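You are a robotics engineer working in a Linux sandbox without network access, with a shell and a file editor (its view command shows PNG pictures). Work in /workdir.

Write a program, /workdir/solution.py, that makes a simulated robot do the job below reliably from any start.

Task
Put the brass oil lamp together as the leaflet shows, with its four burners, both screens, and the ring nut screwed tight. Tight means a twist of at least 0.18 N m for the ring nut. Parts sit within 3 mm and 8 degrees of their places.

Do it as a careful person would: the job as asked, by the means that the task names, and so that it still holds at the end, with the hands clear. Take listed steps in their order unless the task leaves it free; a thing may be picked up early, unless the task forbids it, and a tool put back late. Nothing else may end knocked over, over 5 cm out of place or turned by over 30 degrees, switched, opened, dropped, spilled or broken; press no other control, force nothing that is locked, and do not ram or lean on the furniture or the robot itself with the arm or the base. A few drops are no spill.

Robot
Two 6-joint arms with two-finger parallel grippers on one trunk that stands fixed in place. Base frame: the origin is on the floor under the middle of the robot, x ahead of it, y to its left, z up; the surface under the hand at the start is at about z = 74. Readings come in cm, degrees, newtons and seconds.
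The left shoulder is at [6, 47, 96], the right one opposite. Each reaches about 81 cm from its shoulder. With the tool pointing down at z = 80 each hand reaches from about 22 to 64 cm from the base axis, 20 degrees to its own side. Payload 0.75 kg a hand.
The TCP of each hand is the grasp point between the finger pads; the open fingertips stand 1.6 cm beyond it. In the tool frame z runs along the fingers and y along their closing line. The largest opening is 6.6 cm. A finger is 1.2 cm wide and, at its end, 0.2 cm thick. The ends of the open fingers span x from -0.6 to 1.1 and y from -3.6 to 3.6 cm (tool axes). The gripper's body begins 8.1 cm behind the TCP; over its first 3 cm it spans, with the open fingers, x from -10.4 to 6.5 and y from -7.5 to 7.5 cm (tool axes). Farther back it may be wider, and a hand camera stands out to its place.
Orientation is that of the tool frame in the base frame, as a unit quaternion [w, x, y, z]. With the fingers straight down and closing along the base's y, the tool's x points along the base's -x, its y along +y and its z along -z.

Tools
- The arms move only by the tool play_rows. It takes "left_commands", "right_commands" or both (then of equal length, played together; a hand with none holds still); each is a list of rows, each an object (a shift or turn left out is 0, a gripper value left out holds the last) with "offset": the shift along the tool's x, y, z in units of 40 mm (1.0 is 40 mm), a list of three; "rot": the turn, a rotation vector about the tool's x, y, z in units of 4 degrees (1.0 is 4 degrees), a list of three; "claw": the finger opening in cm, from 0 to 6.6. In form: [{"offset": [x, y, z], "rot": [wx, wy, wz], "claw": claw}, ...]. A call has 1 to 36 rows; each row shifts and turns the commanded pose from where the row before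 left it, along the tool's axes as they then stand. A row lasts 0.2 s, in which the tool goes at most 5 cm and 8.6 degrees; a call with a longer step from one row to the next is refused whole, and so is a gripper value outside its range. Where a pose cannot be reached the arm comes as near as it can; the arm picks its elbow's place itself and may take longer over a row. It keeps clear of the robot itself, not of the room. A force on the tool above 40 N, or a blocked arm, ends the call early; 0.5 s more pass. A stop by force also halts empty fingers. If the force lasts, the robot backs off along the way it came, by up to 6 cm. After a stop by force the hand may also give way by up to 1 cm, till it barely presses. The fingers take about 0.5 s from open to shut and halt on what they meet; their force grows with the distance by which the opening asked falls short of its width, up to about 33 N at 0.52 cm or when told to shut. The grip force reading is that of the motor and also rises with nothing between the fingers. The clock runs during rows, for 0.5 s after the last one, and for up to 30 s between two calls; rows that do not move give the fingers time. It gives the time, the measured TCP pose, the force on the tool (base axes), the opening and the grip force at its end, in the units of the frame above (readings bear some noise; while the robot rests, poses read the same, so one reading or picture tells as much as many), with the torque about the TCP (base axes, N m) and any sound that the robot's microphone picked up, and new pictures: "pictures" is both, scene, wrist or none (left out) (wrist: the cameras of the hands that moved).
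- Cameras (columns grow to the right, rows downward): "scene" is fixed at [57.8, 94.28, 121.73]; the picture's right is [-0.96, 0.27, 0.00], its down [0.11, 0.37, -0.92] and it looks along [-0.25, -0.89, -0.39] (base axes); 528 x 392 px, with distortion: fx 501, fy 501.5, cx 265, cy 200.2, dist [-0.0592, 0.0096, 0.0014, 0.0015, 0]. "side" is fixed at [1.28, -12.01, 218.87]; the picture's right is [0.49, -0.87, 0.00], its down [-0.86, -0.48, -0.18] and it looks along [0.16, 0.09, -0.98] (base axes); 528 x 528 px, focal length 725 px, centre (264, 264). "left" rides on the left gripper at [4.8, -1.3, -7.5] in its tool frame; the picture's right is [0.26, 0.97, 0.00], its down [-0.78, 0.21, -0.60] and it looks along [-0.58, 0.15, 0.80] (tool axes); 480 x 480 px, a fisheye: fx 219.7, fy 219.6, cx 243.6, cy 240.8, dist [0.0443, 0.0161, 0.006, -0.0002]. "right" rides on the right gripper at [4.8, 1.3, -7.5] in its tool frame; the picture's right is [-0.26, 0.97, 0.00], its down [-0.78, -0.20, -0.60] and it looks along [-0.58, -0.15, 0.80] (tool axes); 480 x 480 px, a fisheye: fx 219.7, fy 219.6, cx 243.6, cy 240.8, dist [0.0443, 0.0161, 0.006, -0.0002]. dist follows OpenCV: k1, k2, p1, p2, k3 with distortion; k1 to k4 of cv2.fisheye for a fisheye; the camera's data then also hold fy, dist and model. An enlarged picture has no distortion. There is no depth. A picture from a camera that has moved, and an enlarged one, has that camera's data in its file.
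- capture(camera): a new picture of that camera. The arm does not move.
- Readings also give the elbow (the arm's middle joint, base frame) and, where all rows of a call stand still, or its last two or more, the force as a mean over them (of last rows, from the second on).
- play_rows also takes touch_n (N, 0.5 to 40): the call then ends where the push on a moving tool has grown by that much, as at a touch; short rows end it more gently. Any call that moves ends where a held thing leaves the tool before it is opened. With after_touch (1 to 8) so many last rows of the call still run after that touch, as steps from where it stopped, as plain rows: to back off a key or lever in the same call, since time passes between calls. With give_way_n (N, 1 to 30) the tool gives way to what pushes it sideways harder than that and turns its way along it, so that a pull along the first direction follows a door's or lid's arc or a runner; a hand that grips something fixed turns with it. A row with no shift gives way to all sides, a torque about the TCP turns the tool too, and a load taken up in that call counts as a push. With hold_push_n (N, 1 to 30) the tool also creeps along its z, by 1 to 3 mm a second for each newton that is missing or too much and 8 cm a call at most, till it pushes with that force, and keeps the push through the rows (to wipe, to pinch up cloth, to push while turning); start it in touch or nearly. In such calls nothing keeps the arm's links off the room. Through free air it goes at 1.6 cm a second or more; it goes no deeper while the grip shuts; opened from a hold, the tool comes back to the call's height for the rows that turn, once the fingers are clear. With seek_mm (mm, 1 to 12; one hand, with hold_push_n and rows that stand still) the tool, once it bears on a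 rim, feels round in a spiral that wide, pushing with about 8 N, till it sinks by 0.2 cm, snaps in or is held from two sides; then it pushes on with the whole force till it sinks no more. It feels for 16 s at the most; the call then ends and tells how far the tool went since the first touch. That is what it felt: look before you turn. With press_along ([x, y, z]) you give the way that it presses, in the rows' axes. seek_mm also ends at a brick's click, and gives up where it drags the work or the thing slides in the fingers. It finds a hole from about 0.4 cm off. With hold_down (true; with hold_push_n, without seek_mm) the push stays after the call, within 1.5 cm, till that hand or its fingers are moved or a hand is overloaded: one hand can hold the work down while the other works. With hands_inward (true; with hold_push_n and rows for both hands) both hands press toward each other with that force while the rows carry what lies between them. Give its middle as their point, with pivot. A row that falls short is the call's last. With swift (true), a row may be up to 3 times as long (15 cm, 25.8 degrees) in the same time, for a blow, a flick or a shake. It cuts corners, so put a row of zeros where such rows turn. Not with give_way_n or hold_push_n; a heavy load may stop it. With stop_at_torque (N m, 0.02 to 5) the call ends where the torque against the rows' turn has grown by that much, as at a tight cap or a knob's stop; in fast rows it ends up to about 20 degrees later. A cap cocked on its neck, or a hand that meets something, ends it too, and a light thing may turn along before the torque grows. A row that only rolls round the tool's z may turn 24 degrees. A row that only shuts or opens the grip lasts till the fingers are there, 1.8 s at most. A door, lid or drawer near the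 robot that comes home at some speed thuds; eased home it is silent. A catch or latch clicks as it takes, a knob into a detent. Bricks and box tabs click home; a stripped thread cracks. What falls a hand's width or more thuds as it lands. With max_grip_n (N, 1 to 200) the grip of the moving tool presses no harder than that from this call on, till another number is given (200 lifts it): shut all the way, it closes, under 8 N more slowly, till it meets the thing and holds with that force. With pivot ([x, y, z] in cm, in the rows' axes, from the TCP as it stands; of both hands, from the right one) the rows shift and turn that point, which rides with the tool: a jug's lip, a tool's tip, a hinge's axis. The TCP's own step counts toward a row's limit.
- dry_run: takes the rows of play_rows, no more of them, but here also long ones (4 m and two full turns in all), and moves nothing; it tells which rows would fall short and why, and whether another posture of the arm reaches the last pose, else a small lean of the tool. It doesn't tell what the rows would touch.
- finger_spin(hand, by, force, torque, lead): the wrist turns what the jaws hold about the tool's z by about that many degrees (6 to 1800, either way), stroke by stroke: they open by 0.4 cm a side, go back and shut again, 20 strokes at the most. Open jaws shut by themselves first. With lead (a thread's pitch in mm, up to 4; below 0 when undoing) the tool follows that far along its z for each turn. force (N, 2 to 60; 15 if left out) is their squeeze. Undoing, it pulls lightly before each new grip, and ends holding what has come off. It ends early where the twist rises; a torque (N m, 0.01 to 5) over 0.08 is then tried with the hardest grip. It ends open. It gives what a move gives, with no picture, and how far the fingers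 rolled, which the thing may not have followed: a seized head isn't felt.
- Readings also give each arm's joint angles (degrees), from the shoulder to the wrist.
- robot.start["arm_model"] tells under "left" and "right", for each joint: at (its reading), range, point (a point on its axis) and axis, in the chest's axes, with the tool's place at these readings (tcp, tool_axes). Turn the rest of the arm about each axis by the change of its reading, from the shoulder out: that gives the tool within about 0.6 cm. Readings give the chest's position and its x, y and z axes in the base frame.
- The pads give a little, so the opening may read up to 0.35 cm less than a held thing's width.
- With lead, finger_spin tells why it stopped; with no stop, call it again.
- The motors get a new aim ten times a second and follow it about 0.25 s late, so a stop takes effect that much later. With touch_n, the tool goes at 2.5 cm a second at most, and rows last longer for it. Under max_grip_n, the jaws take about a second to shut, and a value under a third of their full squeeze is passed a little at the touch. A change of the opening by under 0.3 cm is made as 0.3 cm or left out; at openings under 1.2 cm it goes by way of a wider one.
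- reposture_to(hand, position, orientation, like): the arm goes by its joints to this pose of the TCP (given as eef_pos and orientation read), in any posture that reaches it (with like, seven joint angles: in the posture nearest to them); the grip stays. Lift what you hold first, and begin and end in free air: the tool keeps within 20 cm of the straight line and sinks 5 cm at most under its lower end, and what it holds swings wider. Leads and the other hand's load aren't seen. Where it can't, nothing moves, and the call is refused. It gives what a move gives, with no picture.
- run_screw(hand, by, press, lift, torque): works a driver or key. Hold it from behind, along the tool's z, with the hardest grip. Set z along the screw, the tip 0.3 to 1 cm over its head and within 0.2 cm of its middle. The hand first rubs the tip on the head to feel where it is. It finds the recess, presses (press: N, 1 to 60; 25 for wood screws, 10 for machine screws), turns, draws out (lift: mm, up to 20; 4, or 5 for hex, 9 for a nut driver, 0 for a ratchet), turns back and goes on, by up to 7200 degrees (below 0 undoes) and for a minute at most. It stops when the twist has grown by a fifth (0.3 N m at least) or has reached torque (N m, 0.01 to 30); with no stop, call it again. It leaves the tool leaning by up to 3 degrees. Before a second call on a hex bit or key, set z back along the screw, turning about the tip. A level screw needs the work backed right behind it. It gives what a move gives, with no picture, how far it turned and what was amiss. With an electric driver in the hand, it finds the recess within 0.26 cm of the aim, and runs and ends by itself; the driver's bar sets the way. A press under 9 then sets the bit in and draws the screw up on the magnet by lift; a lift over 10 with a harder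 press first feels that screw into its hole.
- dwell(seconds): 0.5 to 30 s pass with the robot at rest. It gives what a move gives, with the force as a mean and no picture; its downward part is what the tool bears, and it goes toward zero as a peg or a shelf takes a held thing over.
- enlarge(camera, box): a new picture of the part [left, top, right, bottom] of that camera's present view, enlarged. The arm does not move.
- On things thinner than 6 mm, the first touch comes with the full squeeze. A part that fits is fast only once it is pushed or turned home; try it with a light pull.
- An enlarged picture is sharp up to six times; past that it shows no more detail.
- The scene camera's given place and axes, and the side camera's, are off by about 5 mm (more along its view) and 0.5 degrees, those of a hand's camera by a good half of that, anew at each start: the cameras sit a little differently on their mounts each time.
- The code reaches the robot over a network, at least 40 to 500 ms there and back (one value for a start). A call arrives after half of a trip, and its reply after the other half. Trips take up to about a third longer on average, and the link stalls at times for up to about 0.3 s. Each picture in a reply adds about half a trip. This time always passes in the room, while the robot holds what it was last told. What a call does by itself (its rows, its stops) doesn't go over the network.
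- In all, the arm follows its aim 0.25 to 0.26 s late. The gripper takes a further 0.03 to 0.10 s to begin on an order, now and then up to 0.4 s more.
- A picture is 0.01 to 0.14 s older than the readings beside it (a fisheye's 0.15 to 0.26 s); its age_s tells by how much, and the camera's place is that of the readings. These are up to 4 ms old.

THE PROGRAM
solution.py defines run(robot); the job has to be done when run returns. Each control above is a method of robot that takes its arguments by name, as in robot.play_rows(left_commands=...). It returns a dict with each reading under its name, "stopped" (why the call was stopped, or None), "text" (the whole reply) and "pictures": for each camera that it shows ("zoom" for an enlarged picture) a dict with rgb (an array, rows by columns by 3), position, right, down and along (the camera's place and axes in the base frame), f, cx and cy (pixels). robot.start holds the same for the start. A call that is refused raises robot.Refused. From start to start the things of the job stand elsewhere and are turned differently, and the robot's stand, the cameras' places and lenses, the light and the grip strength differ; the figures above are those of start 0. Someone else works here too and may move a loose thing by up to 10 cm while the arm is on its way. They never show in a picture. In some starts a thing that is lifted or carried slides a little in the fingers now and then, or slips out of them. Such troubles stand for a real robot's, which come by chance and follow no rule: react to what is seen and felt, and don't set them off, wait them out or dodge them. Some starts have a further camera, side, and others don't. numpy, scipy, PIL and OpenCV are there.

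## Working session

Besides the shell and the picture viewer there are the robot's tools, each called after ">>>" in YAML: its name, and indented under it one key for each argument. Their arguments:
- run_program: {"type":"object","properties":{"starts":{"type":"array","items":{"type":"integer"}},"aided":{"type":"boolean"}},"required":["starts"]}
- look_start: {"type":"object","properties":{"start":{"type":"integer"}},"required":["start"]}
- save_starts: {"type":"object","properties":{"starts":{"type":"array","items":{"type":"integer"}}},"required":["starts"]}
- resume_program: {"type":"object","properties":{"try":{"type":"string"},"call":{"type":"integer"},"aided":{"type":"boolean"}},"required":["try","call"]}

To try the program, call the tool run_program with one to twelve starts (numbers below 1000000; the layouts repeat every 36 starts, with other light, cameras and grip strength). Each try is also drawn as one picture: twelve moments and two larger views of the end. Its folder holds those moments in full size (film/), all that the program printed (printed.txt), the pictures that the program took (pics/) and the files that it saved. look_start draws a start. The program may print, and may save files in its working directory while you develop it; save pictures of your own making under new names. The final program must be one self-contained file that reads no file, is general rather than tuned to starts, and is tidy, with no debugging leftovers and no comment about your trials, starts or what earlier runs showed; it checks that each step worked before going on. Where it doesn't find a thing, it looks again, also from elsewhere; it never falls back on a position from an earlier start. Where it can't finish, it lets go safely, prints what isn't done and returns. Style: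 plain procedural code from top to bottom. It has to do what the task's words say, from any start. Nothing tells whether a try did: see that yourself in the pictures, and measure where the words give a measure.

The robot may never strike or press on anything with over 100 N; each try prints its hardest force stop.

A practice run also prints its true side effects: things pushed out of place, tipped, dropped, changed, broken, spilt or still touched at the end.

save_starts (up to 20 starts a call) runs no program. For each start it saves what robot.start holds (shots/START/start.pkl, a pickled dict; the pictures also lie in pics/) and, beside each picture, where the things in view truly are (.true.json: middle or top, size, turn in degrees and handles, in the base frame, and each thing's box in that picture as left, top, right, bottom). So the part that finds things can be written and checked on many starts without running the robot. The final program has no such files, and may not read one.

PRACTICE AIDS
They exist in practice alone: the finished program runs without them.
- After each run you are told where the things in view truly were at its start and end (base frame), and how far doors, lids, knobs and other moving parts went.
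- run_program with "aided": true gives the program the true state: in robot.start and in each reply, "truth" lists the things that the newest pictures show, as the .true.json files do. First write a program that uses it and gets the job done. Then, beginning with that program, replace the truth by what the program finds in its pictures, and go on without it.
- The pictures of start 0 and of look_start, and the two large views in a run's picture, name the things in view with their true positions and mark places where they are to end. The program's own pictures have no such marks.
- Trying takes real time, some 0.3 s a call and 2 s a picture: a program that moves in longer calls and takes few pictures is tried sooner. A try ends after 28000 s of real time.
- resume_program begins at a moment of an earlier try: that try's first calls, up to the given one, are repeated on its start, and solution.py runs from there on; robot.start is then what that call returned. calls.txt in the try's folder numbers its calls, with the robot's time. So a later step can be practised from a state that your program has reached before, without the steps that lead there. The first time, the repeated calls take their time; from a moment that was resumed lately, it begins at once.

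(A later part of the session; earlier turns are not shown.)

```bash
cd /workdir; ls; ls src dev runs; wc -l src/*.py; cat src/build.sh; cat src/a_geometry.py
```

```text
dev
pics
runs
shots
solution.py
src
start0
dev:
P1.pkl
camerr.pkl
ctx.sh
e1.py
e2.py
e3.py
f1.py
f2.py
f3.py
f4.py
f5.py
f6.py
f7.py
f8.py
fit_bracket.png
fit_burner.png
fit_dish.png
fit_font.png
fit_foot.png
fit_lid.png
fit_nut.png
fit_spacer.png
fit_stem.png
g.png
g1.py
g2.png
g_handle_old.txt
grid.py
h1.py
j1.py
j2.py
j3.py
j4.py
j5.py
k1.py
k2.py
kin.py
lay.png
leaf.png
lib.py
m_scene.png
m_side.png
models0.py
mont.py
o1.txt
o2.txt
p1.py
p2.py
p3.py
p_2.txt
p_23.txt
pic.py
r1.py
r2.py
r3.py
r4.py
replay.py
truth.py
vis0.py

runs:
003_start4
004_start4
005_start1
006_start1
006_start3
006_start5
007_start5
008_start11
008_start13
008_start2
008_start7
009_start0
009_start7
010_start0
010_start7
011_start0
011_start1
012_start0
012_start1
013_start0
013_start1
013_start2
014_start0
014_start1
015_start0
015_start1
015_start2
015_start3
016_start1
016_start2
016_start8
017_start3
018_start3
019_start3
020_start3
021_start3
022_start0
022_start1
022_start2
022_start4
022_start5
022_start6
022_start7
022_start8

src:
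a_geometry.py
b_filter.py
build.sh
c_vision.py
d_motion.py
e_survey.py
f_plan.py
g_handle.py
h_main.py
x_cal.py
x_hand.py
x_j1.py
x_j2.py
x_run.py
x_survey.py
x_t1.py
x_t2.py
z_debug.py
   245 src/a_geometry.py
   114 src/b_filter.py
   283 src/c_vision.py
   231 src/d_motion.py
   198 src/e_survey.py
   259 src/f_plan.py
   353 src/g_handle.py
   108 src/h_main.py
    44 src/x_cal.py
    13 src/x_hand.py
    14 src/x_j1.py
    21 src/x_j2.py
     7 src/x_run.py
     7 src/x_survey.py
    17 src/x_t1.py
    72 src/x_t2.py
   106 src/z_debug.py
  2092 total
#!/bin/bash
cd /workdir/src; cat [a-h]_*.py > /workdir/solution.py
if [ -n "$1" ]; then cat z_debug.py $1 >> /workdir/solution.py; fi
python -c "import ast;ast.parse(open('/workdir/solution.py').read())"; wc -l /workdir/solution.py
"""Puts the brass oil lamp together with two arms and their hand cameras.

Lengths are in cm and angles in radians unless degrees are named. Poses are 4 x 4 matrices.
One Kalman filter holds the arms' joint offsets, the camera mounts and the pose of every part;
it is fed by fitting the parts' outlines to the edges in enlarged pictures.
"""
import cv2
import numpy as np
from scipy.spatial.transform import Rotation

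TABLE = 74.0
HANDS = ("left", "right")
OTHER = {"left": "right", "right": "left"}
OPEN = 6.6


class Trouble(Exception):
    """A step did not work out."""


# ---------------------------------------------------------------- poses

def rot_x(a):
    return np.array([[1, 0, 0], [0, np.cos(a), -np.sin(a)], [0, np.sin(a), np.cos(a)]])


def rot_y(a):
    return np.array([[np.cos(a), 0, np.sin(a)], [0, 1, 0], [-np.sin(a), 0, np.cos(a)]])


def rot_z(a):
    return np.array([[np.cos(a), -np.sin(a), 0], [np.sin(a), np.cos(a), 0], [0, 0, 1]])


def rotation(vector):
    return cv2.Rodrigues(np.array(vector, float))[0]


def rotation_vector(matrix):
    return Rotation.from_matrix(matrix).as_rotvec()


def frame(position=(0, 0, 0), axes=np.eye(3)):
    pose = np.eye(4)
    pose[:3, :3], pose[:3, 3] = axes, position
    return pose


def inverse(pose):
    return frame(-pose[:3, :3].T @ pose[:3, 3], pose[:3, :3].T)


def apply(pose, points):
    return np.asarray(points) @ pose[:3, :3].T + pose[:3, 3]


def nudged(pose, twist):
    """The pose shifted by twist[:3] and turned about its own origin by twist[3:]."""
    return frame(pose[:3, 3] + twist[:3], rotation(twist[3:]) @ pose[:3, :3])


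def difference(to, start):
    return np.r_[to[:3, 3] - start[:3, 3], rotation_vector(to[:3, :3] @ start[:3, :3].T)]


def raised(pose, height):
    return frame(pose[:3, 3] + (0, 0, height), pose[:3, :3])


def turned(degrees):
    return frame(axes=rot_z(np.radians(degrees)))


def pointing(azimuth, tilt):
    """Tool axes that lean by tilt degrees from straight down toward the azimuth, the jaws level."""
    return rot_z(np.radians(azimuth)) @ rot_y(np.pi - np.radians(tilt))


def heading(vector):
    return np.degrees(np.arctan2(vector[1], vector[0]))


def angle_between(a, b):
    return np.degrees(np.arccos(np.clip(unit(a) @ unit(b), -1, 1)))


def unit(vectors):
    return vectors / (np.linalg.norm(vectors, axis=-1, keepdims=True) + 1e-12)


def length(vector):
    return float(np.linalg.norm(vector))


# ---------------------------------------------------------------- arms

SHOULDER = {"left": np.array([6.0, 47, 96]), "right": np.array([6.0, -47, 96])}
UPPER_ARM, FOREARM, WRIST_TO_TCP, ELBOW_BEND = 30.59, 30.0, 19.97, np.radians(11.31)
LOWEST = np.radians([-150, -100, 20, -150, 12, -171])
HIGHEST = np.radians([150, 69.3, 170, 150, 123, 171])


def arm_frames(hand, q):
    """The frames of the six joints, and last that of the tool."""
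    waist = rot_z(q[0])
    elbow = SHOULDER[hand] + waist @ rot_y(q[1] + ELBOW_BEND)[:, 2] * UPPER_ARM
    forearm = waist @ rot_y(q[1] + q[2])
    wrist = elbow + forearm[:, 2] * FOREARM
    rolled = forearm @ rot_z(q[3])
    tool = rolled @ rot_y(q[4]) @ rot_z(q[5])
    points = np.array([SHOULDER[hand], SHOULDER[hand], elbow, elbow, wrist, wrist])
    axes = np.array([waist[:, 2], waist[:, 1], waist[:, 1], forearm[:, 2], rolled[:, 1], tool[:, 2]])
    return points, axes, frame(wrist + tool[:, 2] * WRIST_TO_TCP, tool)


def forward(hand, q):
    return arm_frames(hand, q)[2]


def solve_joints(hand, tool):
    """Joint angles for a tool pose, or None if the wrist is too far away."""
    wrist = tool[:3, 3] - tool[:3, 2] * WRIST_TO_TCP - SHOULDER[hand]
    reach = length(wrist)
    if not 5 < reach < UPPER_ARM + FOREARM:
        return None
    waist = np.arctan2(wrist[1], wrist[0])
    at_shoulder = np.arccos((UPPER_ARM ** 2 + reach ** 2 - FOREARM ** 2) / (2 * UPPER_ARM * reach))
    at_elbow = np.arccos((UPPER_ARM ** 2 + FOREARM ** 2 - reach ** 2) / (2 * UPPER_ARM * FOREARM))
    shoulder = np.arctan2(np.hypot(wrist[0], wrist[1]), wrist[2]) - at_shoulder - ELBOW_BEND
    elbow = np.pi - at_elbow + ELBOW_BEND
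    rest = (rot_z(waist) @ rot_y(shoulder + elbow)).T @ tool[:3, :3]
    return np.array([waist, shoulder, elbow, np.arctan2(rest[1, 2], rest[0, 2]),
                     np.arccos(np.clip(rest[2, 2], -1, 1)), np.arctan2(rest[2, 1], -rest[2, 0])])


# ---------------------------------------------------------------- shapes

def lathe(profile, sides=32, at=(0, 0, 0)):
    angles = np.arange(sides) * 2 * np.pi / sides
    return np.array([np.c_[r * np.cos(angles), r * np.sin(angles), np.full(sides, z)] for r, z in profile]) + at


def bored(profile, sides=32):
    """A turned part with the hole for the lamp's rod."""
    return lathe([(0.44, 1), (0.44, 0), *profile, (0.44, profile[-1][1]), (0.44, 1)], sides)


def prism(sections):
    """Rectangles (x0, x1, y0, y1) stacked at heights z."""
    return np.array([[(x1, y1, z), (x0, y1, z), (x0, y0, z), (x1, y0, z)] for x0, x1, y0, y1, z in sections], float)


def block(x0, x1, y0, y1, z0, z1):
    x, y = (x0 + x1) / 2, (y0 + y1) / 2
    return prism([(x, x, y, y, z0), (x0, x1, y0, y1, z0), (x0, x1, y0, y1, z1), (x, x, y, y, z1)])


def beam(sections):
    """A bar along x with sections (x, half width, bottom, top)."""
    return np.array([[(x, w, low), (x, w, high), (x, -w, high), (x, -w, low)] for x, w, low, high in sections], float)


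def copies(solids, count):
    return [solid @ rot_z(2 * np.pi * k / count).T for k in range(count) for solid in solids]


def mesh(*solids):
    """Quads, edges and surface points of solids that are given as stacked rings."""
    vertices, faces, edges, beside = [], [], [], []
    for rings in solids:
        count, n = rings.shape[:2]
        first_vertex, first_face = len(vertices), len(faces)
        closed = np.allclose(rings[0], rings[-1])
        vertices += list(rings.reshape(-1, 3))
        for i in range(count - 1):
            for j in range(n):
                a, b, face = first_vertex + i * n + j, first_vertex + i * n + (j + 1) % n, first_face + i * n + j
                faces.append((a, b, b + n, a + n))
                edges.append((a, a + n))
                beside.append((face, first_face + i * n + (j - 1) % n))
                if i or closed:
                    edges.append((a, b))
                    beside.append((face, first_face + (i - 1) % (count - 1) * n + j))
    vertices, faces, edges, beside = map(np.array, (vertices, faces, edges, beside))
    quads = vertices[faces]
    areas = np.cross(quads[:, 2] - quads[:, 0], quads[:, 3] - quads[:, 1]) / 2
    normals, sizes = unit(areas), np.cumsum(np.linalg.norm(areas, axis=1))
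    chosen = quads[np.searchsorted(sizes, np.linspace(0, sizes[-1], 402)[1:-1])]
    s, t = (np.arange(400)[:, None] * k % 1 for k in (0.755, 0.570))
    cloud = (chosen[:, 0] * (1 - s) + chosen[:, 1] * s) * (1 - t) + (chosen[:, 3] * (1 - s) + chosen[:, 2] * s) * t
    middle = (vertices.max(0) + vertices.min(0)) / 2
    return {"vertices": vertices, "faces": faces, "edges": edges, "beside": beside, "normals": normals,
            "centres": quads.mean(1), "sharp": (normals[beside[:, 0]] * normals[beside[:, 1]]).sum(1) < 0.7,
            "cloud": cloud, "middle": middle, "radius": np.linalg.norm(vertices - middle, axis=1).max()}


ROD_TOP, SOCKET_RADIUS, SLOT_RADIUS = 21.1, 6.2, 7.5
SCREEN_HALF = [(0.8, 1.65), (2.0, 2.2), (2.8, 4.0), (2.7, 6.0), (1.4, 6.95)]
SCREEN_RIM = np.array(SCREEN_HALF + [(0, 7.3)] + [(-y, z) for y, z in SCREEN_HALF[::-1]])
SHAPES = {
    "foot": mesh(lathe([(0, 0), (6.2, 0), (6.2, 0.55), (1.6, 1.75), (1.6, 2.55), (0.39, 2.55)], 48),
                 lathe([(0.39, 2.55), (0.39, 8), (0.39, 14), (0.39, 20.65), (0.19, ROD_TOP), (0, ROD_TOP)], 16)),
    "stem": mesh(bored([(1.5, 0), (1.5, 0.39), (1.05, 0.75), (1.58, 1.29), (1.79, 1.84), (1.65, 2.6),
                        (0.83, 3.84), (1.39, 4.2), (1.39, 4.5)])),
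    "dish": mesh(bored([(2, 0), (7.59, 0.7), (7.59, 0.92), (1.4, 0.7), (1.4, 2.4)], 48)),
    "font": mesh(bored([(1.6, 0), (2.79, 0.66), (3.3, 2.05), (2.88, 2.92), (2.2, 3.3), (2.2, 4.2)]),
                 *copies([lathe([(0, 1.78), (0.95, 1.78), (0.95, 3.1), (0.5, 3.1), (0.5, 2), (0, 2)], 20,
                                (SOCKET_RADIUS, 0, 0)),
                          beam([(2.4, 0.95, 0.77, 2.68), (5.45, 0.7, 1.61, 2.81)])], 4)),
    "lid": mesh(bored([(2.4, 0), (2.4, 0.8), (2.2, 1.14), (1.56, 1.56), (0.8, 1.75), (0.5, 1.8)])),
    "bracket": mesh(bored([(1.2, 0), (1.2, 1.5)]),
                    *copies([prism([(-a, a, -b, b, z) for a, b, z in [(0, 0, 0), (0.58, 1.18, 0), (0.58, 1.18, 1.41),
                                    (0.26, 0.86, 1.41), (0.26, 0.86, 0.3), (0, 0, 0.3)]]) + (SLOT_RADIUS, 0, 0),
                             beam([(1.1, 0.45, 0.05, 0.98), (6.92, 0.45, 0.05, 0.98)])], 2)),
    "spacer": mesh(bored([(1.1, 0), (1.1, 0.29), (0.9, 0.58), (1.39, 0.9), (1.39, 1.8), (0.9, 2.12),
                          (1.1, 2.41), (1.1, 2.7)])),
    "nut": mesh(lathe([(0, 1), (0.38, 1), (0.38, 0.2), (0.59, 0), (1.2, 0), (1.2, 1.5), (0.58, 2.08), (0, 2.08)], 12),
                lathe([(1.77 + 0.345 * np.cos(a), 0.345 * np.sin(a)) for a in np.linspace(0, 2 * np.pi, 13)], 28)
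                @ rot_x(np.pi / 2).T + (0, 0, 3.9)),
    "burner": mesh(lathe([(0, 0), (0.29, 0), (0.46, 0.2), (0.46, 1.1), (0.8, 1.1), (0.8, 2.2), (0.45, 2.5),
                          (0.26, 2.5), (0.26, 3.08), (0.18, 3.2), (0, 3.2)], 24)),
    "screen": mesh(np.array([np.c_[np.full(11, x), (SCREEN_RIM - (0, 4.5)) * k + (0, 4.5)]
                             for x, k in [(-0.15, 0), (-0.15, 1), (0.15, 1), (0.15, 0)]]),
                   block(-0.19, 0.19, -0.8, 0.8, 0, 2.2),
                   lathe([(0, -0.2), (0.8, -0.2), (0.8, 0.2), (0, 0.2)], 16) @ rot_y(np.pi / 2).T + (0, 0, 4.6)),
    "holder": mesh(block(-5.75, 5.75, -9.25, 9.25, 0, 1.7)),
    "leaflet": mesh(prism([(x, x + 0.3, -21, 21, z) for x, z in [(0, 0), (6, 8.8), (12, 17.6), (18, 26.5)]])),
}
ROUND = ("foot", "stem", "dish", "lid", "spacer", "burner")
COLOURS = {"lid": "copper", "screen": "screen", "holder": "wood", "leaflet": "paper", "fingers": "dark"}

# A finger as sections (x0, x1, inner face, outer face, z) in the tool frame, and the rest of the hand as boxes.
FINGER = [(-2.4, 2.2, 0.8, 2.9, -8.1), (-2.7, 3.1, 0.75, 2.9, -6.1), (-2.5, 3.0, 0.68, 2.9, -5.3),
          (-2.13, 2.0, 0.56, 2.67, -4.0), (-0.11, 0.89, -0.01, 0.17, 1.6), (0.39, 0.39, 0.08, 0.08, 1.6)]
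HAND_BOXES = [(-2.2, 2.2, -7.5, 7.5, -11, -8.1), (2, 6.5, -2.5, 2.5, -10, -7.3), (-10.2, -2, -2.4, 2.4, -11, -9.3),
              (-11.5, -2, -2.4, 2.4, -15, -11), (-3.8, 3.3, -3.3, 3.3, -23, -8.5)]


def fingers(width, sections):
    one = prism([(x0, x1, width / 2 + y0, width / 2 + y1, z) for x0, x1, y0, y1, z in sections])
    return [one, (one * (1, -1, 1))[:, ::-1]]


def kind(name):
    return name.split()[0]
```

```bash
cd /workdir; cat src/b_filter.py src/c_vision.py
```

```text
# ---------------------------------------------------------------- what is known, and how well

NODES = {}   # name -> parent, pose in the parent's frame, and the six places it has in COVARIANCE
ARMS = {}    # hand -> readings, joint offsets and the pose last commanded
COVARIANCE = np.zeros((6 * 30, 6 * 30))
STRAY = np.r_[[0.12] * 3, np.radians([0.2] * 3)]   # what joint offsets leave unexplained of a tool's pose


def spread(x, y, z, about_x, about_y, about_z):
    return np.r_[x, y, z, np.radians([about_x, about_y, about_z])]


def pose_of(name):
    if name is None:
        return np.eye(4)
    node = NODES[name]
    if kind(name) == "joints":
        arm = ARMS[name.split()[1]]
        return forward(name.split()[1], arm["joints"] + arm["offsets"])
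    return pose_of(node["parent"]) @ node["pose"]


def put(name, parent, pose, deviation):
    """Believe a thing to be at a pose in the room, tied to a parent, with deviations in the parent's axes."""
    used = {node["index"].start for other, node in NODES.items() if other != name}
    first = next(i for i in range(0, len(COVARIANCE), 6) if i not in used)
    index = slice(first, first + 6)
    NODES[name] = {"parent": parent, "pose": inverse(pose_of(parent)) @ pose, "index": index}
    COVARIANCE[index, :] = COVARIANCE[:, index] = 0
    loosen(name, deviation)


def loosen(name, deviation):
    index = NODES[name]["index"]
    COVARIANCE[index, index] += np.diag(np.square(deviation))


def sensitivity(name, point):
    """How the filter's unknowns shift and turn a point that rides with the node."""
    matrix = np.zeros((6, len(COVARIANCE)))
    while name is not None:
        node = NODES[name]
        if kind(name) == "joints":
            arm = ARMS[name.split()[1]]
            points, axes, _ = arm_frames(name.split()[1], arm["joints"] + arm["offsets"])
            matrix[:, node["index"]] = np.c_[np.cross(axes, point - points), axes].T
        else:
            axes = pose_of(node["parent"])[:3, :3]
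            lever = np.cross(axes.T, point - pose_of(name)[:3, 3]).T
            matrix[:, node["index"]] = np.block([[axes, lever], [np.zeros((3, 3)), axes]])
        name = node["parent"]
    return matrix


def believe(fit):
    """Take a fit into the filter."""
    cross = COVARIANCE @ fit["sensitivity"].T
    gain = np.linalg.inv(np.eye(6) + fit["information"] @ fit["sensitivity"] @ cross)
    change = cross @ gain @ fit["pull"]
    COVARIANCE[:] -= cross @ gain @ fit["information"] @ cross.T
    COVARIANCE[:] = (COVARIANCE + COVARIANCE.T) / 2
    for name, node in NODES.items():
        if kind(name) == "joints":
            ARMS[name.split()[1]]["offsets"] += change[node["index"]]
        else:
            node["pose"] = nudged(node["pose"], change[node["index"]])


def read_tool(reply, hand):
    w, x, y, z = reply[hand + "_orientation"]
    return frame(reply[hand + "_eef_pos"], Rotation.from_quat([x, y, z, w]).as_matrix())


def note(reply):
    """Take over the readings. The farther an arm has moved, the less its last stray still holds."""
    for hand, arm in ARMS.items():
        joints = solve_joints(hand, read_tool(reply, hand))
        moved = np.abs(joints - arm["joints"]) @ (1, 1, 1, 0.4, 0.4, 0.2)
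        kept = np.exp(-moved / 1.5 - min(10 * moved, 0.04))
        node = NODES[hand]
        node["pose"] = nudged(np.eye(4), kept * difference(node["pose"], np.eye(4)))
        COVARIANCE[node["index"], :] *= kept
        COVARIANCE[:, node["index"]] *= kept
        loosen(hand, STRAY * np.sqrt(1 - kept ** 2))
        arm.update(joints=joints, width=reply[hand + "_gripper_width"], angles=list(reply[hand + "_joint angles"]))
    return reply


def camera_pose(picture):
    left, _, right = np.linalg.svd(np.c_[picture["right"], picture["down"], picture["along"]])
    return frame(picture["position"], left @ right)


def begin(robot):
    NODES.clear()
    ARMS.clear()
    for hand in HANDS:
        tool, picture = read_tool(robot.start, hand), robot.start["pictures"][hand]
        ARMS[hand] = {"joints": solve_joints(hand, tool), "offsets": np.zeros(6), "command": tool, "lens": picture,
                      "sense": np.zeros(6), "lag": np.zeros((2, 6)), "adrift": True}
        put("joints " + hand, None, np.eye(4), np.radians([1.2, 1.2, 1.2, 2.5, 2.5, 3]))
        put(hand, "joints " + hand, tool, STRAY)
        put("camera " + hand, hand, camera_pose(picture), spread(0.3, 0.3, 0.3, 0.3, 0.3, 0.3))
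    note(robot.start)


def things():
    return [name for name in NODES if kind(name) in SHAPES]


def held(hand):
    return next((name for name in things() if NODES[name]["parent"] == hand), None)


# ---------------------------------------------------------------- pictures

def fisheye_radius(picture, angle):
    return angle * np.polyval([*picture["dist"][::-1], 1], angle ** 2)


def pixels(picture, points):
    """Where points given in the camera's frame show in the picture."""
    x, y, z = np.atleast_2d(points).T
    if picture.get("model") == "fisheye":
        radius = np.hypot(x, y) + 1e-12
        scale = fisheye_radius(picture, np.arctan2(radius, z)) / radius
    else:
        scale = 1 / np.maximum(z, 1e-2)
    return np.c_[picture["cx"] - 0.5 + picture["f"] * x * scale,
                 picture["cy"] - 0.5 + picture.get("fy", picture["f"]) * y * scale]


def rays(picture, places):
    """The directions, in the camera's frame, that places in the picture look along."""
    flat = (np.atleast_2d(places) + 0.5 - (picture["cx"], picture["cy"])) / picture["f"]
    if picture.get("model") != "fisheye":
        return unit(np.c_[flat, np.ones(len(flat))])
    angles = np.linspace(0, 1.5, 300)
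    angle = np.interp(np.linalg.norm(flat, axis=1), fisheye_radius(picture, angles), angles)
    return np.c_[unit(flat) * np.sin(angle)[:, None], np.cos(angle)]


def inside(picture, places, border=3):
    return ((places > border) & (places < np.array(picture["rgb"].shape[1::-1]) - 1 - border)).all(1)


def step(value, softness):
    return 0.5 + 0.5 * np.tanh(value / softness / 2)


def prepared(picture, hand):
    """The picture with a soft mask for each material."""
    smooth = cv2.GaussianBlur(picture["rgb"].astype(np.float32), (0, 0), 0.8)
    red, green, blue = np.moveaxis(smooth, 2, 0)
    yellow, ruddy = np.log(((red + green) / 2 + 4) / (blue + 4)), np.log((red + 4) / (green + 4))
    brass = step(yellow - 1.7 * ruddy - 0.36, 0.04) * step(ruddy + 0.04, 0.02) * step(yellow - 0.45, 0.04)
    shine = step(red - 238, 5) * step(green - 205, 8)
    leaf = step(-ruddy - 0.08, 0.02) * step(yellow - 0.05, 0.03)
    return {**picture, "hand": hand, "smooth": smooth, "brass": np.maximum(brass, shine), "green": leaf,
            "screen": np.maximum(leaf, brass), "wick": step(0.24 - yellow, 0.03) * step(green - 70, 6),
            "copper": step(ruddy - 0.47, 0.03) * (1 - brass), "wood": step(ruddy - 0.29, 0.02) * (1 - brass),
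            "paper": step(blue - 105, 8) * step(yellow - 0.02, 0.02) * step(0.3 - yellow, 0.02),
            "dark": step(0.62 - yellow - green / 180, 0.04) * step(72 - green, 6) * (1 - leaf),
            "table": step(yellow - 0.24, 0.03) * step(ruddy - 0.05, 0.02) * step(0.3 - ruddy, 0.02) * (1 - brass)}


def wide_picture(robot, hand):
    return prepared(robot.capture(camera=hand)["pictures"][hand], hand)


def close_picture(robot, hand, points, margin):
    """An enlarged picture of points in the room and the margin round them, or None if they are out of view."""
    lens, seen = ARMS[hand]["lens"], apply(inverse(pose_of("camera " + hand)), np.atleast_2d(points))
    seen = seen[unit(seen)[:, 2] > 0.55]
    if not len(seen):
        return None
    places = pixels(lens, seen)
    low, high = places.min(0), places.max(0)
    half = int(np.clip((high - low).max() / 2 + margin * lens["f"] / length(seen.mean(0)), 40, 170))
    u, v = np.clip((low + high) / 2, half, np.array(lens["rgb"].shape[1::-1]) - half).astype(int).tolist()
    reply = robot.enlarge(camera=hand, box=[u - half, v - half, u + half, v + half])
    return prepared(reply["pictures"]["zoom"], hand)


# ---------------------------------------------------------------- fitting shapes to pictures

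def facing(shape, eye):
    return ((eye - shape["centres"]) * shape["normals"]).sum(1) > 0


def covered(shape, pose, points, gap=0.12):
    """Which points, in the camera's frame, lie more than a gap behind the shape at that pose."""
    result = np.zeros(len(points), bool)
    directions, middle = unit(points), apply(pose, shape["middle"])
    near = np.nonzero(np.linalg.norm(np.cross(directions, middle), axis=1) < shape["radius"])[0]
    if not len(near):
        return result
    front = facing(shape, inverse(pose)[:3, 3])
    quads, normals = apply(pose, shape["vertices"])[shape["faces"][front]], shape["normals"][front] @ pose[:3, :3].T
    sides = np.cross(np.roll(quads, -1, 1), quads).reshape(-1, 3).astype(np.float32)
    face, ray = np.nonzero((sides @ directions[near].T.astype(np.float32) >= -1e-6).reshape(-1, 4, len(near)).all(1))
    ray = near[ray]
    depth = (normals[face] * quads[face, 0]).sum(1) / np.minimum((normals[face] * directions[ray]).sum(1), -1e-9)
    result[ray[(depth > 0) & (depth < np.linalg.norm(points[ray], axis=1) - gap)]] = True
    return result


def in_view(picture, without=()):
    """Shape, pose in the camera's frame and colour of all that may hide something from a picture's camera."""
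    view, hand = inverse(pose_of("camera " + picture["hand"])), picture["hand"]
    bodies = [(SHAPES[kind(name)], view @ pose_of(name), COLOURS.get(kind(name), "brass"))
              for name in things() if name not in without and name != "leaflet"]
    other = fingers(ARMS[OTHER[hand]]["width"], FINGER) + [block(*box) for box in HAND_BOXES]
    return bodies + [(mesh(*fingers(ARMS[hand]["width"], FINGER)), view @ pose_of(hand), "dark"),
                     (mesh(*other), view @ pose_of(OTHER[hand]), "dark")]


def outline(picture, shape, pose, colour, bodies):
    """Points on the shape's visible edges, the way each edge faces, and whether it stands out from the rest."""
    front = facing(shape, inverse(pose)[:3, 3])[shape["beside"]]
    rim = front[:, 0] != front[:, 1]
    chosen = np.nonzero(rim | (front[:, 0] & shape["sharp"]))[0]
    ends = apply(pose, shape["vertices"])[shape["edges"][chosen]]
    spans = np.linalg.norm(np.cross(unit(ends[:, 0]), unit(ends[:, 1])), axis=1) * picture["f"]
    marks = np.r_[0, np.cumsum(spans)]
    along = np.arange(1, marks[-1], 3.0)
    edge = np.searchsorted(marks, along) - 1
    points = ends[edge, 0] + (ends[edge, 1] - ends[edge, 0]) * ((along - marks[edge]) / spans[edge])[:, None]
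    kept = np.nonzero(inside(picture, pixels(picture, points)))[0]
    kept = kept[::1 + len(kept) // 500]
    edge, points = edge[kept], points[kept]
    outward = unit(np.cross(points, ends[edge, 1] - ends[edge, 0]))
    faces = shape["normals"][shape["beside"][chosen[edge]]].sum(1) @ pose[:3, :3].T
    outward *= np.sign((outward * faces).sum(1))[:, None]
    aside = outward * np.linalg.norm(points, axis=1, keepdims=True) * 4 / picture["f"]
    hidden = covered(shape, pose, points)
    alone = rim[chosen[edge]] & ~covered(shape, pose, points + aside, -99)
    for body, place, material in bodies:
        hidden |= covered(body, place, np.r_[points + aside, points - aside], 0.05).reshape(2, -1).any(0)
        if material == colour:
            alone &= ~covered(body, place, points + aside, -99)
    normals = unit(pixels(picture, points + aside / 100) - pixels(picture, points))
    return apply(inverse(pose), points[~hidden]), normals[~hidden], alone[~hidden]


def nearest_edges(picture, places, normals, alone, colour, blur):
    """How far along each normal the picture's edge lies, and how much that can be trusted."""
    reach = int(3 * blur + 3)
    steps = np.arange(-reach - 3, reach + 4)
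    u, v = ((places[:, k, None] + normals[:, k, None] * steps).astype(np.float32) for k in (0, 1))
    colours, mask = (cv2.remap(picture[layer], u, v, cv2.INTER_LINEAR, borderMode=cv2.BORDER_REPLICATE)
                     for layer in ("smooth", colour))
    red, green, blue = np.moveaxis(colours[:, 4:-2] - colours[:, 2:-4], 2, 0)
    slope = np.sqrt((red + green + blue) ** 2 / 9 + 3 * ((red + green) / 2 - blue) ** 2 + 3 * (red - green) ** 2)
    before, here, after = slope[:, :-2], slope[:, 1:-1], slope[:, 2:]
    offsets = steps[4:-4] + np.clip(0.5 * (before - after) / np.minimum(before - 2 * here + after, -1e-6), -0.5, 0.5)
    within, beyond = mask[:, 1:-7], mask[:, 7:-1]
    likely = np.where(alone[:, None], (0.15 + 0.85 * within) * (1 - 0.7 * beyond),
                      0.5 * (0.15 + 0.85 * np.maximum(within, beyond)))
    weights = (likely * (here >= before) * (here > after) * here ** 2 / (here ** 2 + 144)
               * np.exp(-0.5 * (offsets / blur) ** 2))
    total = weights.sum(1)
    return (weights * offsets).sum(1) / (total + 1e-9), total / (total + 0.15)


def silhouette(picture, shape, pose, shrink=1):
    canvas = np.zeros(np.array(picture["rgb"].shape[:2]) // shrink, np.uint8)
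    vertices = apply(pose, shape["vertices"])
    faces = shape["faces"][facing(shape, inverse(pose)[:3, 3])]
    places = np.clip((pixels(picture, vertices) + 0.5) / shrink - 0.5, -2000, 2000)
    for quad in np.round(places * 8).astype(np.int32)[faces[(vertices[faces, 2] > 0.3).all(1)]]:
        cv2.fillConvexPoly(canvas, quad, 1, shift=3)
    return canvas


def evidence(picture, colour, bodies, depth):
    """A small map: 1 for the colour, -1 for other colours, 0 where something known explains or hides it."""
    size = tuple(np.array(picture["rgb"].shape[1::-1]) // 3)
    result = cv2.resize(2 * picture[colour] - 1, size, interpolation=cv2.INTER_AREA)
    for shape, pose, material in bodies:
        if material == colour or material != "wood" and length(apply(pose, shape["middle"])) < depth + 5:
            result[silhouette(picture, shape, pose, 3) > 0] = 0
    return result


def best_shift(picture, signs, shape, pose, reach):
    """The shift in pixels, up to reach, that lays the shape best on a map of evidence, and how well it lies."""
    body = silhouette(picture, shape, pose, 3).astype(np.float32)
    ring = cv2.dilate(body, np.ones((5, 5), np.uint8)) - body
    if body.sum() < 4 or ring.sum() < 4:
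        return np.zeros(2), 0.0
    reach = int(reach / 3) + 1
    scores = cv2.matchTemplate(np.pad(signs, reach), body / body.sum() - ring / ring.sum(), cv2.TM_CCORR) / 2
    v, u = np.unravel_index(scores.argmax(), scores.shape)
    return 3.0 * (np.array([u, v]) - reach), float(scores.max())


def relation(name, hand):
    """How the filter's unknowns shift and turn a thing as a hand's camera sees it."""
    origin, axes = pose_of(name)[:3, 3], pose_of("camera " + hand)[:3, :3]
    return np.kron(np.eye(2), axes.T) @ (sensitivity(name, origin) - sensitivity("camera " + hand, origin))


def model_error(points, origin):
    """The covariance of what a fit gets wrong however sharp the picture: shapes and edges are not exact."""
    centre = points.mean(0)
    error = np.diag(np.square([0.012 + 0.0006 * length(centre)] * 3 + [0.002 + 0.012 / length(points.std(0))] * 3))
    error[:3, :3] += 0.004 ** 2 * np.outer(centre, centre)
    lever = np.eye(6)
    lever[:3, 3:] = np.cross(np.eye(3), origin - centre).T
    return lever @ error @ lever.T


def fit(picture, name):
    """Fit a part's or the own fingers' outline to a picture, from what the filter believes. None if too little shows."""
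    if name in HANDS:
        shape, colour, bodies = mesh(*fingers(ARMS[name]["width"], FINGER)), "dark", []
    else:
        shape, colour, bodies = SHAPES[kind(name)], COLOURS.get(kind(name), "brass"), in_view(picture, [name, *LOST])
    if kind(name) == "burner":
        picture = {**picture, colour: np.maximum(picture[colour], picture["wick"])}
    start, matrix = inverse(pose_of("camera " + picture["hand"])) @ pose_of(name), relation(name, picture["hand"])
    prior, twist, blur = matrix @ COVARIANCE @ matrix.T, np.zeros(6), None
    for round_ in range(14):
        pose = nudged(start, twist)
        if round_ in (0, 1, 4, 8, 12):
            local, normals, alone = outline(picture, shape, pose, colour, bodies)
            if name in HANDS:
                local, normals, alone = (values[alone & (local[:, 2] > -2.5)] for values in (local, normals, alone))
            if len(local) < 15:
                return None
        points = apply(pose, local)
        places = pixels(picture, points)
        slopes = np.stack([((pixels(picture, points + e) - places) * normals).sum(1) for e in np.eye(3) * 1e-3], 1) * 1e3
        slopes = np.c_[slopes, np.cross(points - pose[:3, 3], slopes)]
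        if kind(name) in ROUND:
            slopes[:, 3:] -= np.outer(slopes[:, 3:] @ start[:3, 2], start[:3, 2])
        if blur is None:
            doubt = np.sqrt(np.percentile(((slopes @ prior) * slopes).sum(1), 85))
            blur, shift = np.clip(doubt, 4, 10), np.zeros(2)
            if doubt > 5 and NODES[name]["parent"] in (None, *HANDS):
                signs = evidence(picture, colour, bodies, length(points.mean(0)))
                shift = best_shift(picture, signs, shape, pose, min(3.5 * doubt, 180))[0]
            offsets, trust = normals @ shift, np.ones(len(places))
        else:
            offsets, trust = nearest_edges(picture, places, normals, alone, colour, blur)
            blur = max(1.5, blur * 0.82)
        noise = (0.7 * blur / 1.5) ** 2 + (0.012 * picture["f"] / points[:, 2]) ** 2
        weights = trust / noise * min(0.2, 25 / len(places))
        swell = 0.3 + 0.015 * picture["f"] / points[:, 2]   # the whole outline may lie that much farther out
        weighed = slopes * weights[:, None]
        weighed -= np.outer(weights * swell, swell @ weighed) / (1 + weights @ swell ** 2)
        information, pull = weighed.T @ slopes, weighed.T @ (offsets + slopes @ twist)
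        error = model_error(points, pose[:3, 3])
        push = np.linalg.solve(np.eye(6) + information @ (prior + error), pull)
        twist = (prior + error) @ push
    u, v = np.clip(places - 3 * normals, 0, np.array(picture["rgb"].shape[1::-1]) - 1).round().astype(int).T
    damping = np.linalg.inv(np.eye(6) + information @ error)
    return {"sensitivity": matrix, "information": damping @ information, "pull": damping @ pull, "places": places,
            "edges": float(np.average(trust, weights=0.3 + alone)), "filled": float(picture[colour][v, u].mean()),
            "surprise": float(np.sqrt(max(push @ twist, 0)))}


def sound(result, surprise=4.5):
    return (result is not None and result["surprise"] < surprise and result["filled"] > 0.55
            and result["edges"] > min(0.5, 0.36 + 0.07 * result["surprise"]))


def observe(picture, name, surprise=4.5):
    """Refine a thing's pose from a picture. True if it is where it was thought to be, None if it doesn't show."""
    result = None if picture is None else fit(picture, name)
    if sound(result, surprise):
        believe(result)
    return None if result is None else sound(result, surprise)


def doubt_about(name, hand):
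    """How far off a thing may be from where a hand's camera expects it."""
    matrix = relation(name, hand)[:3]
    return float(np.sqrt(np.linalg.eigvalsh(matrix @ COVARIANCE @ matrix.T)[-1]))


def look(robot, hand, name, surprise=4.5):
    points = apply(pose_of(name), SHAPES[kind(name)]["cloud"])
    return observe(close_picture(robot, hand, points, 0.6 + 2.5 * doubt_about(name, hand)), name, surprise)


def showing(hand, name):
    """The share of a thing that a hand's camera has in clear view."""
    picture = {"hand": hand}
    points = apply(inverse(pose_of("camera " + hand)) @ pose_of(name), SHAPES[kind(name)]["cloud"][::8])
    clear = unit(points)[:, 2] > 0.6
    for shape, pose, _ in in_view(picture, [name]):
        clear &= ~covered(shape, pose, points)
    return clear.mean()
```

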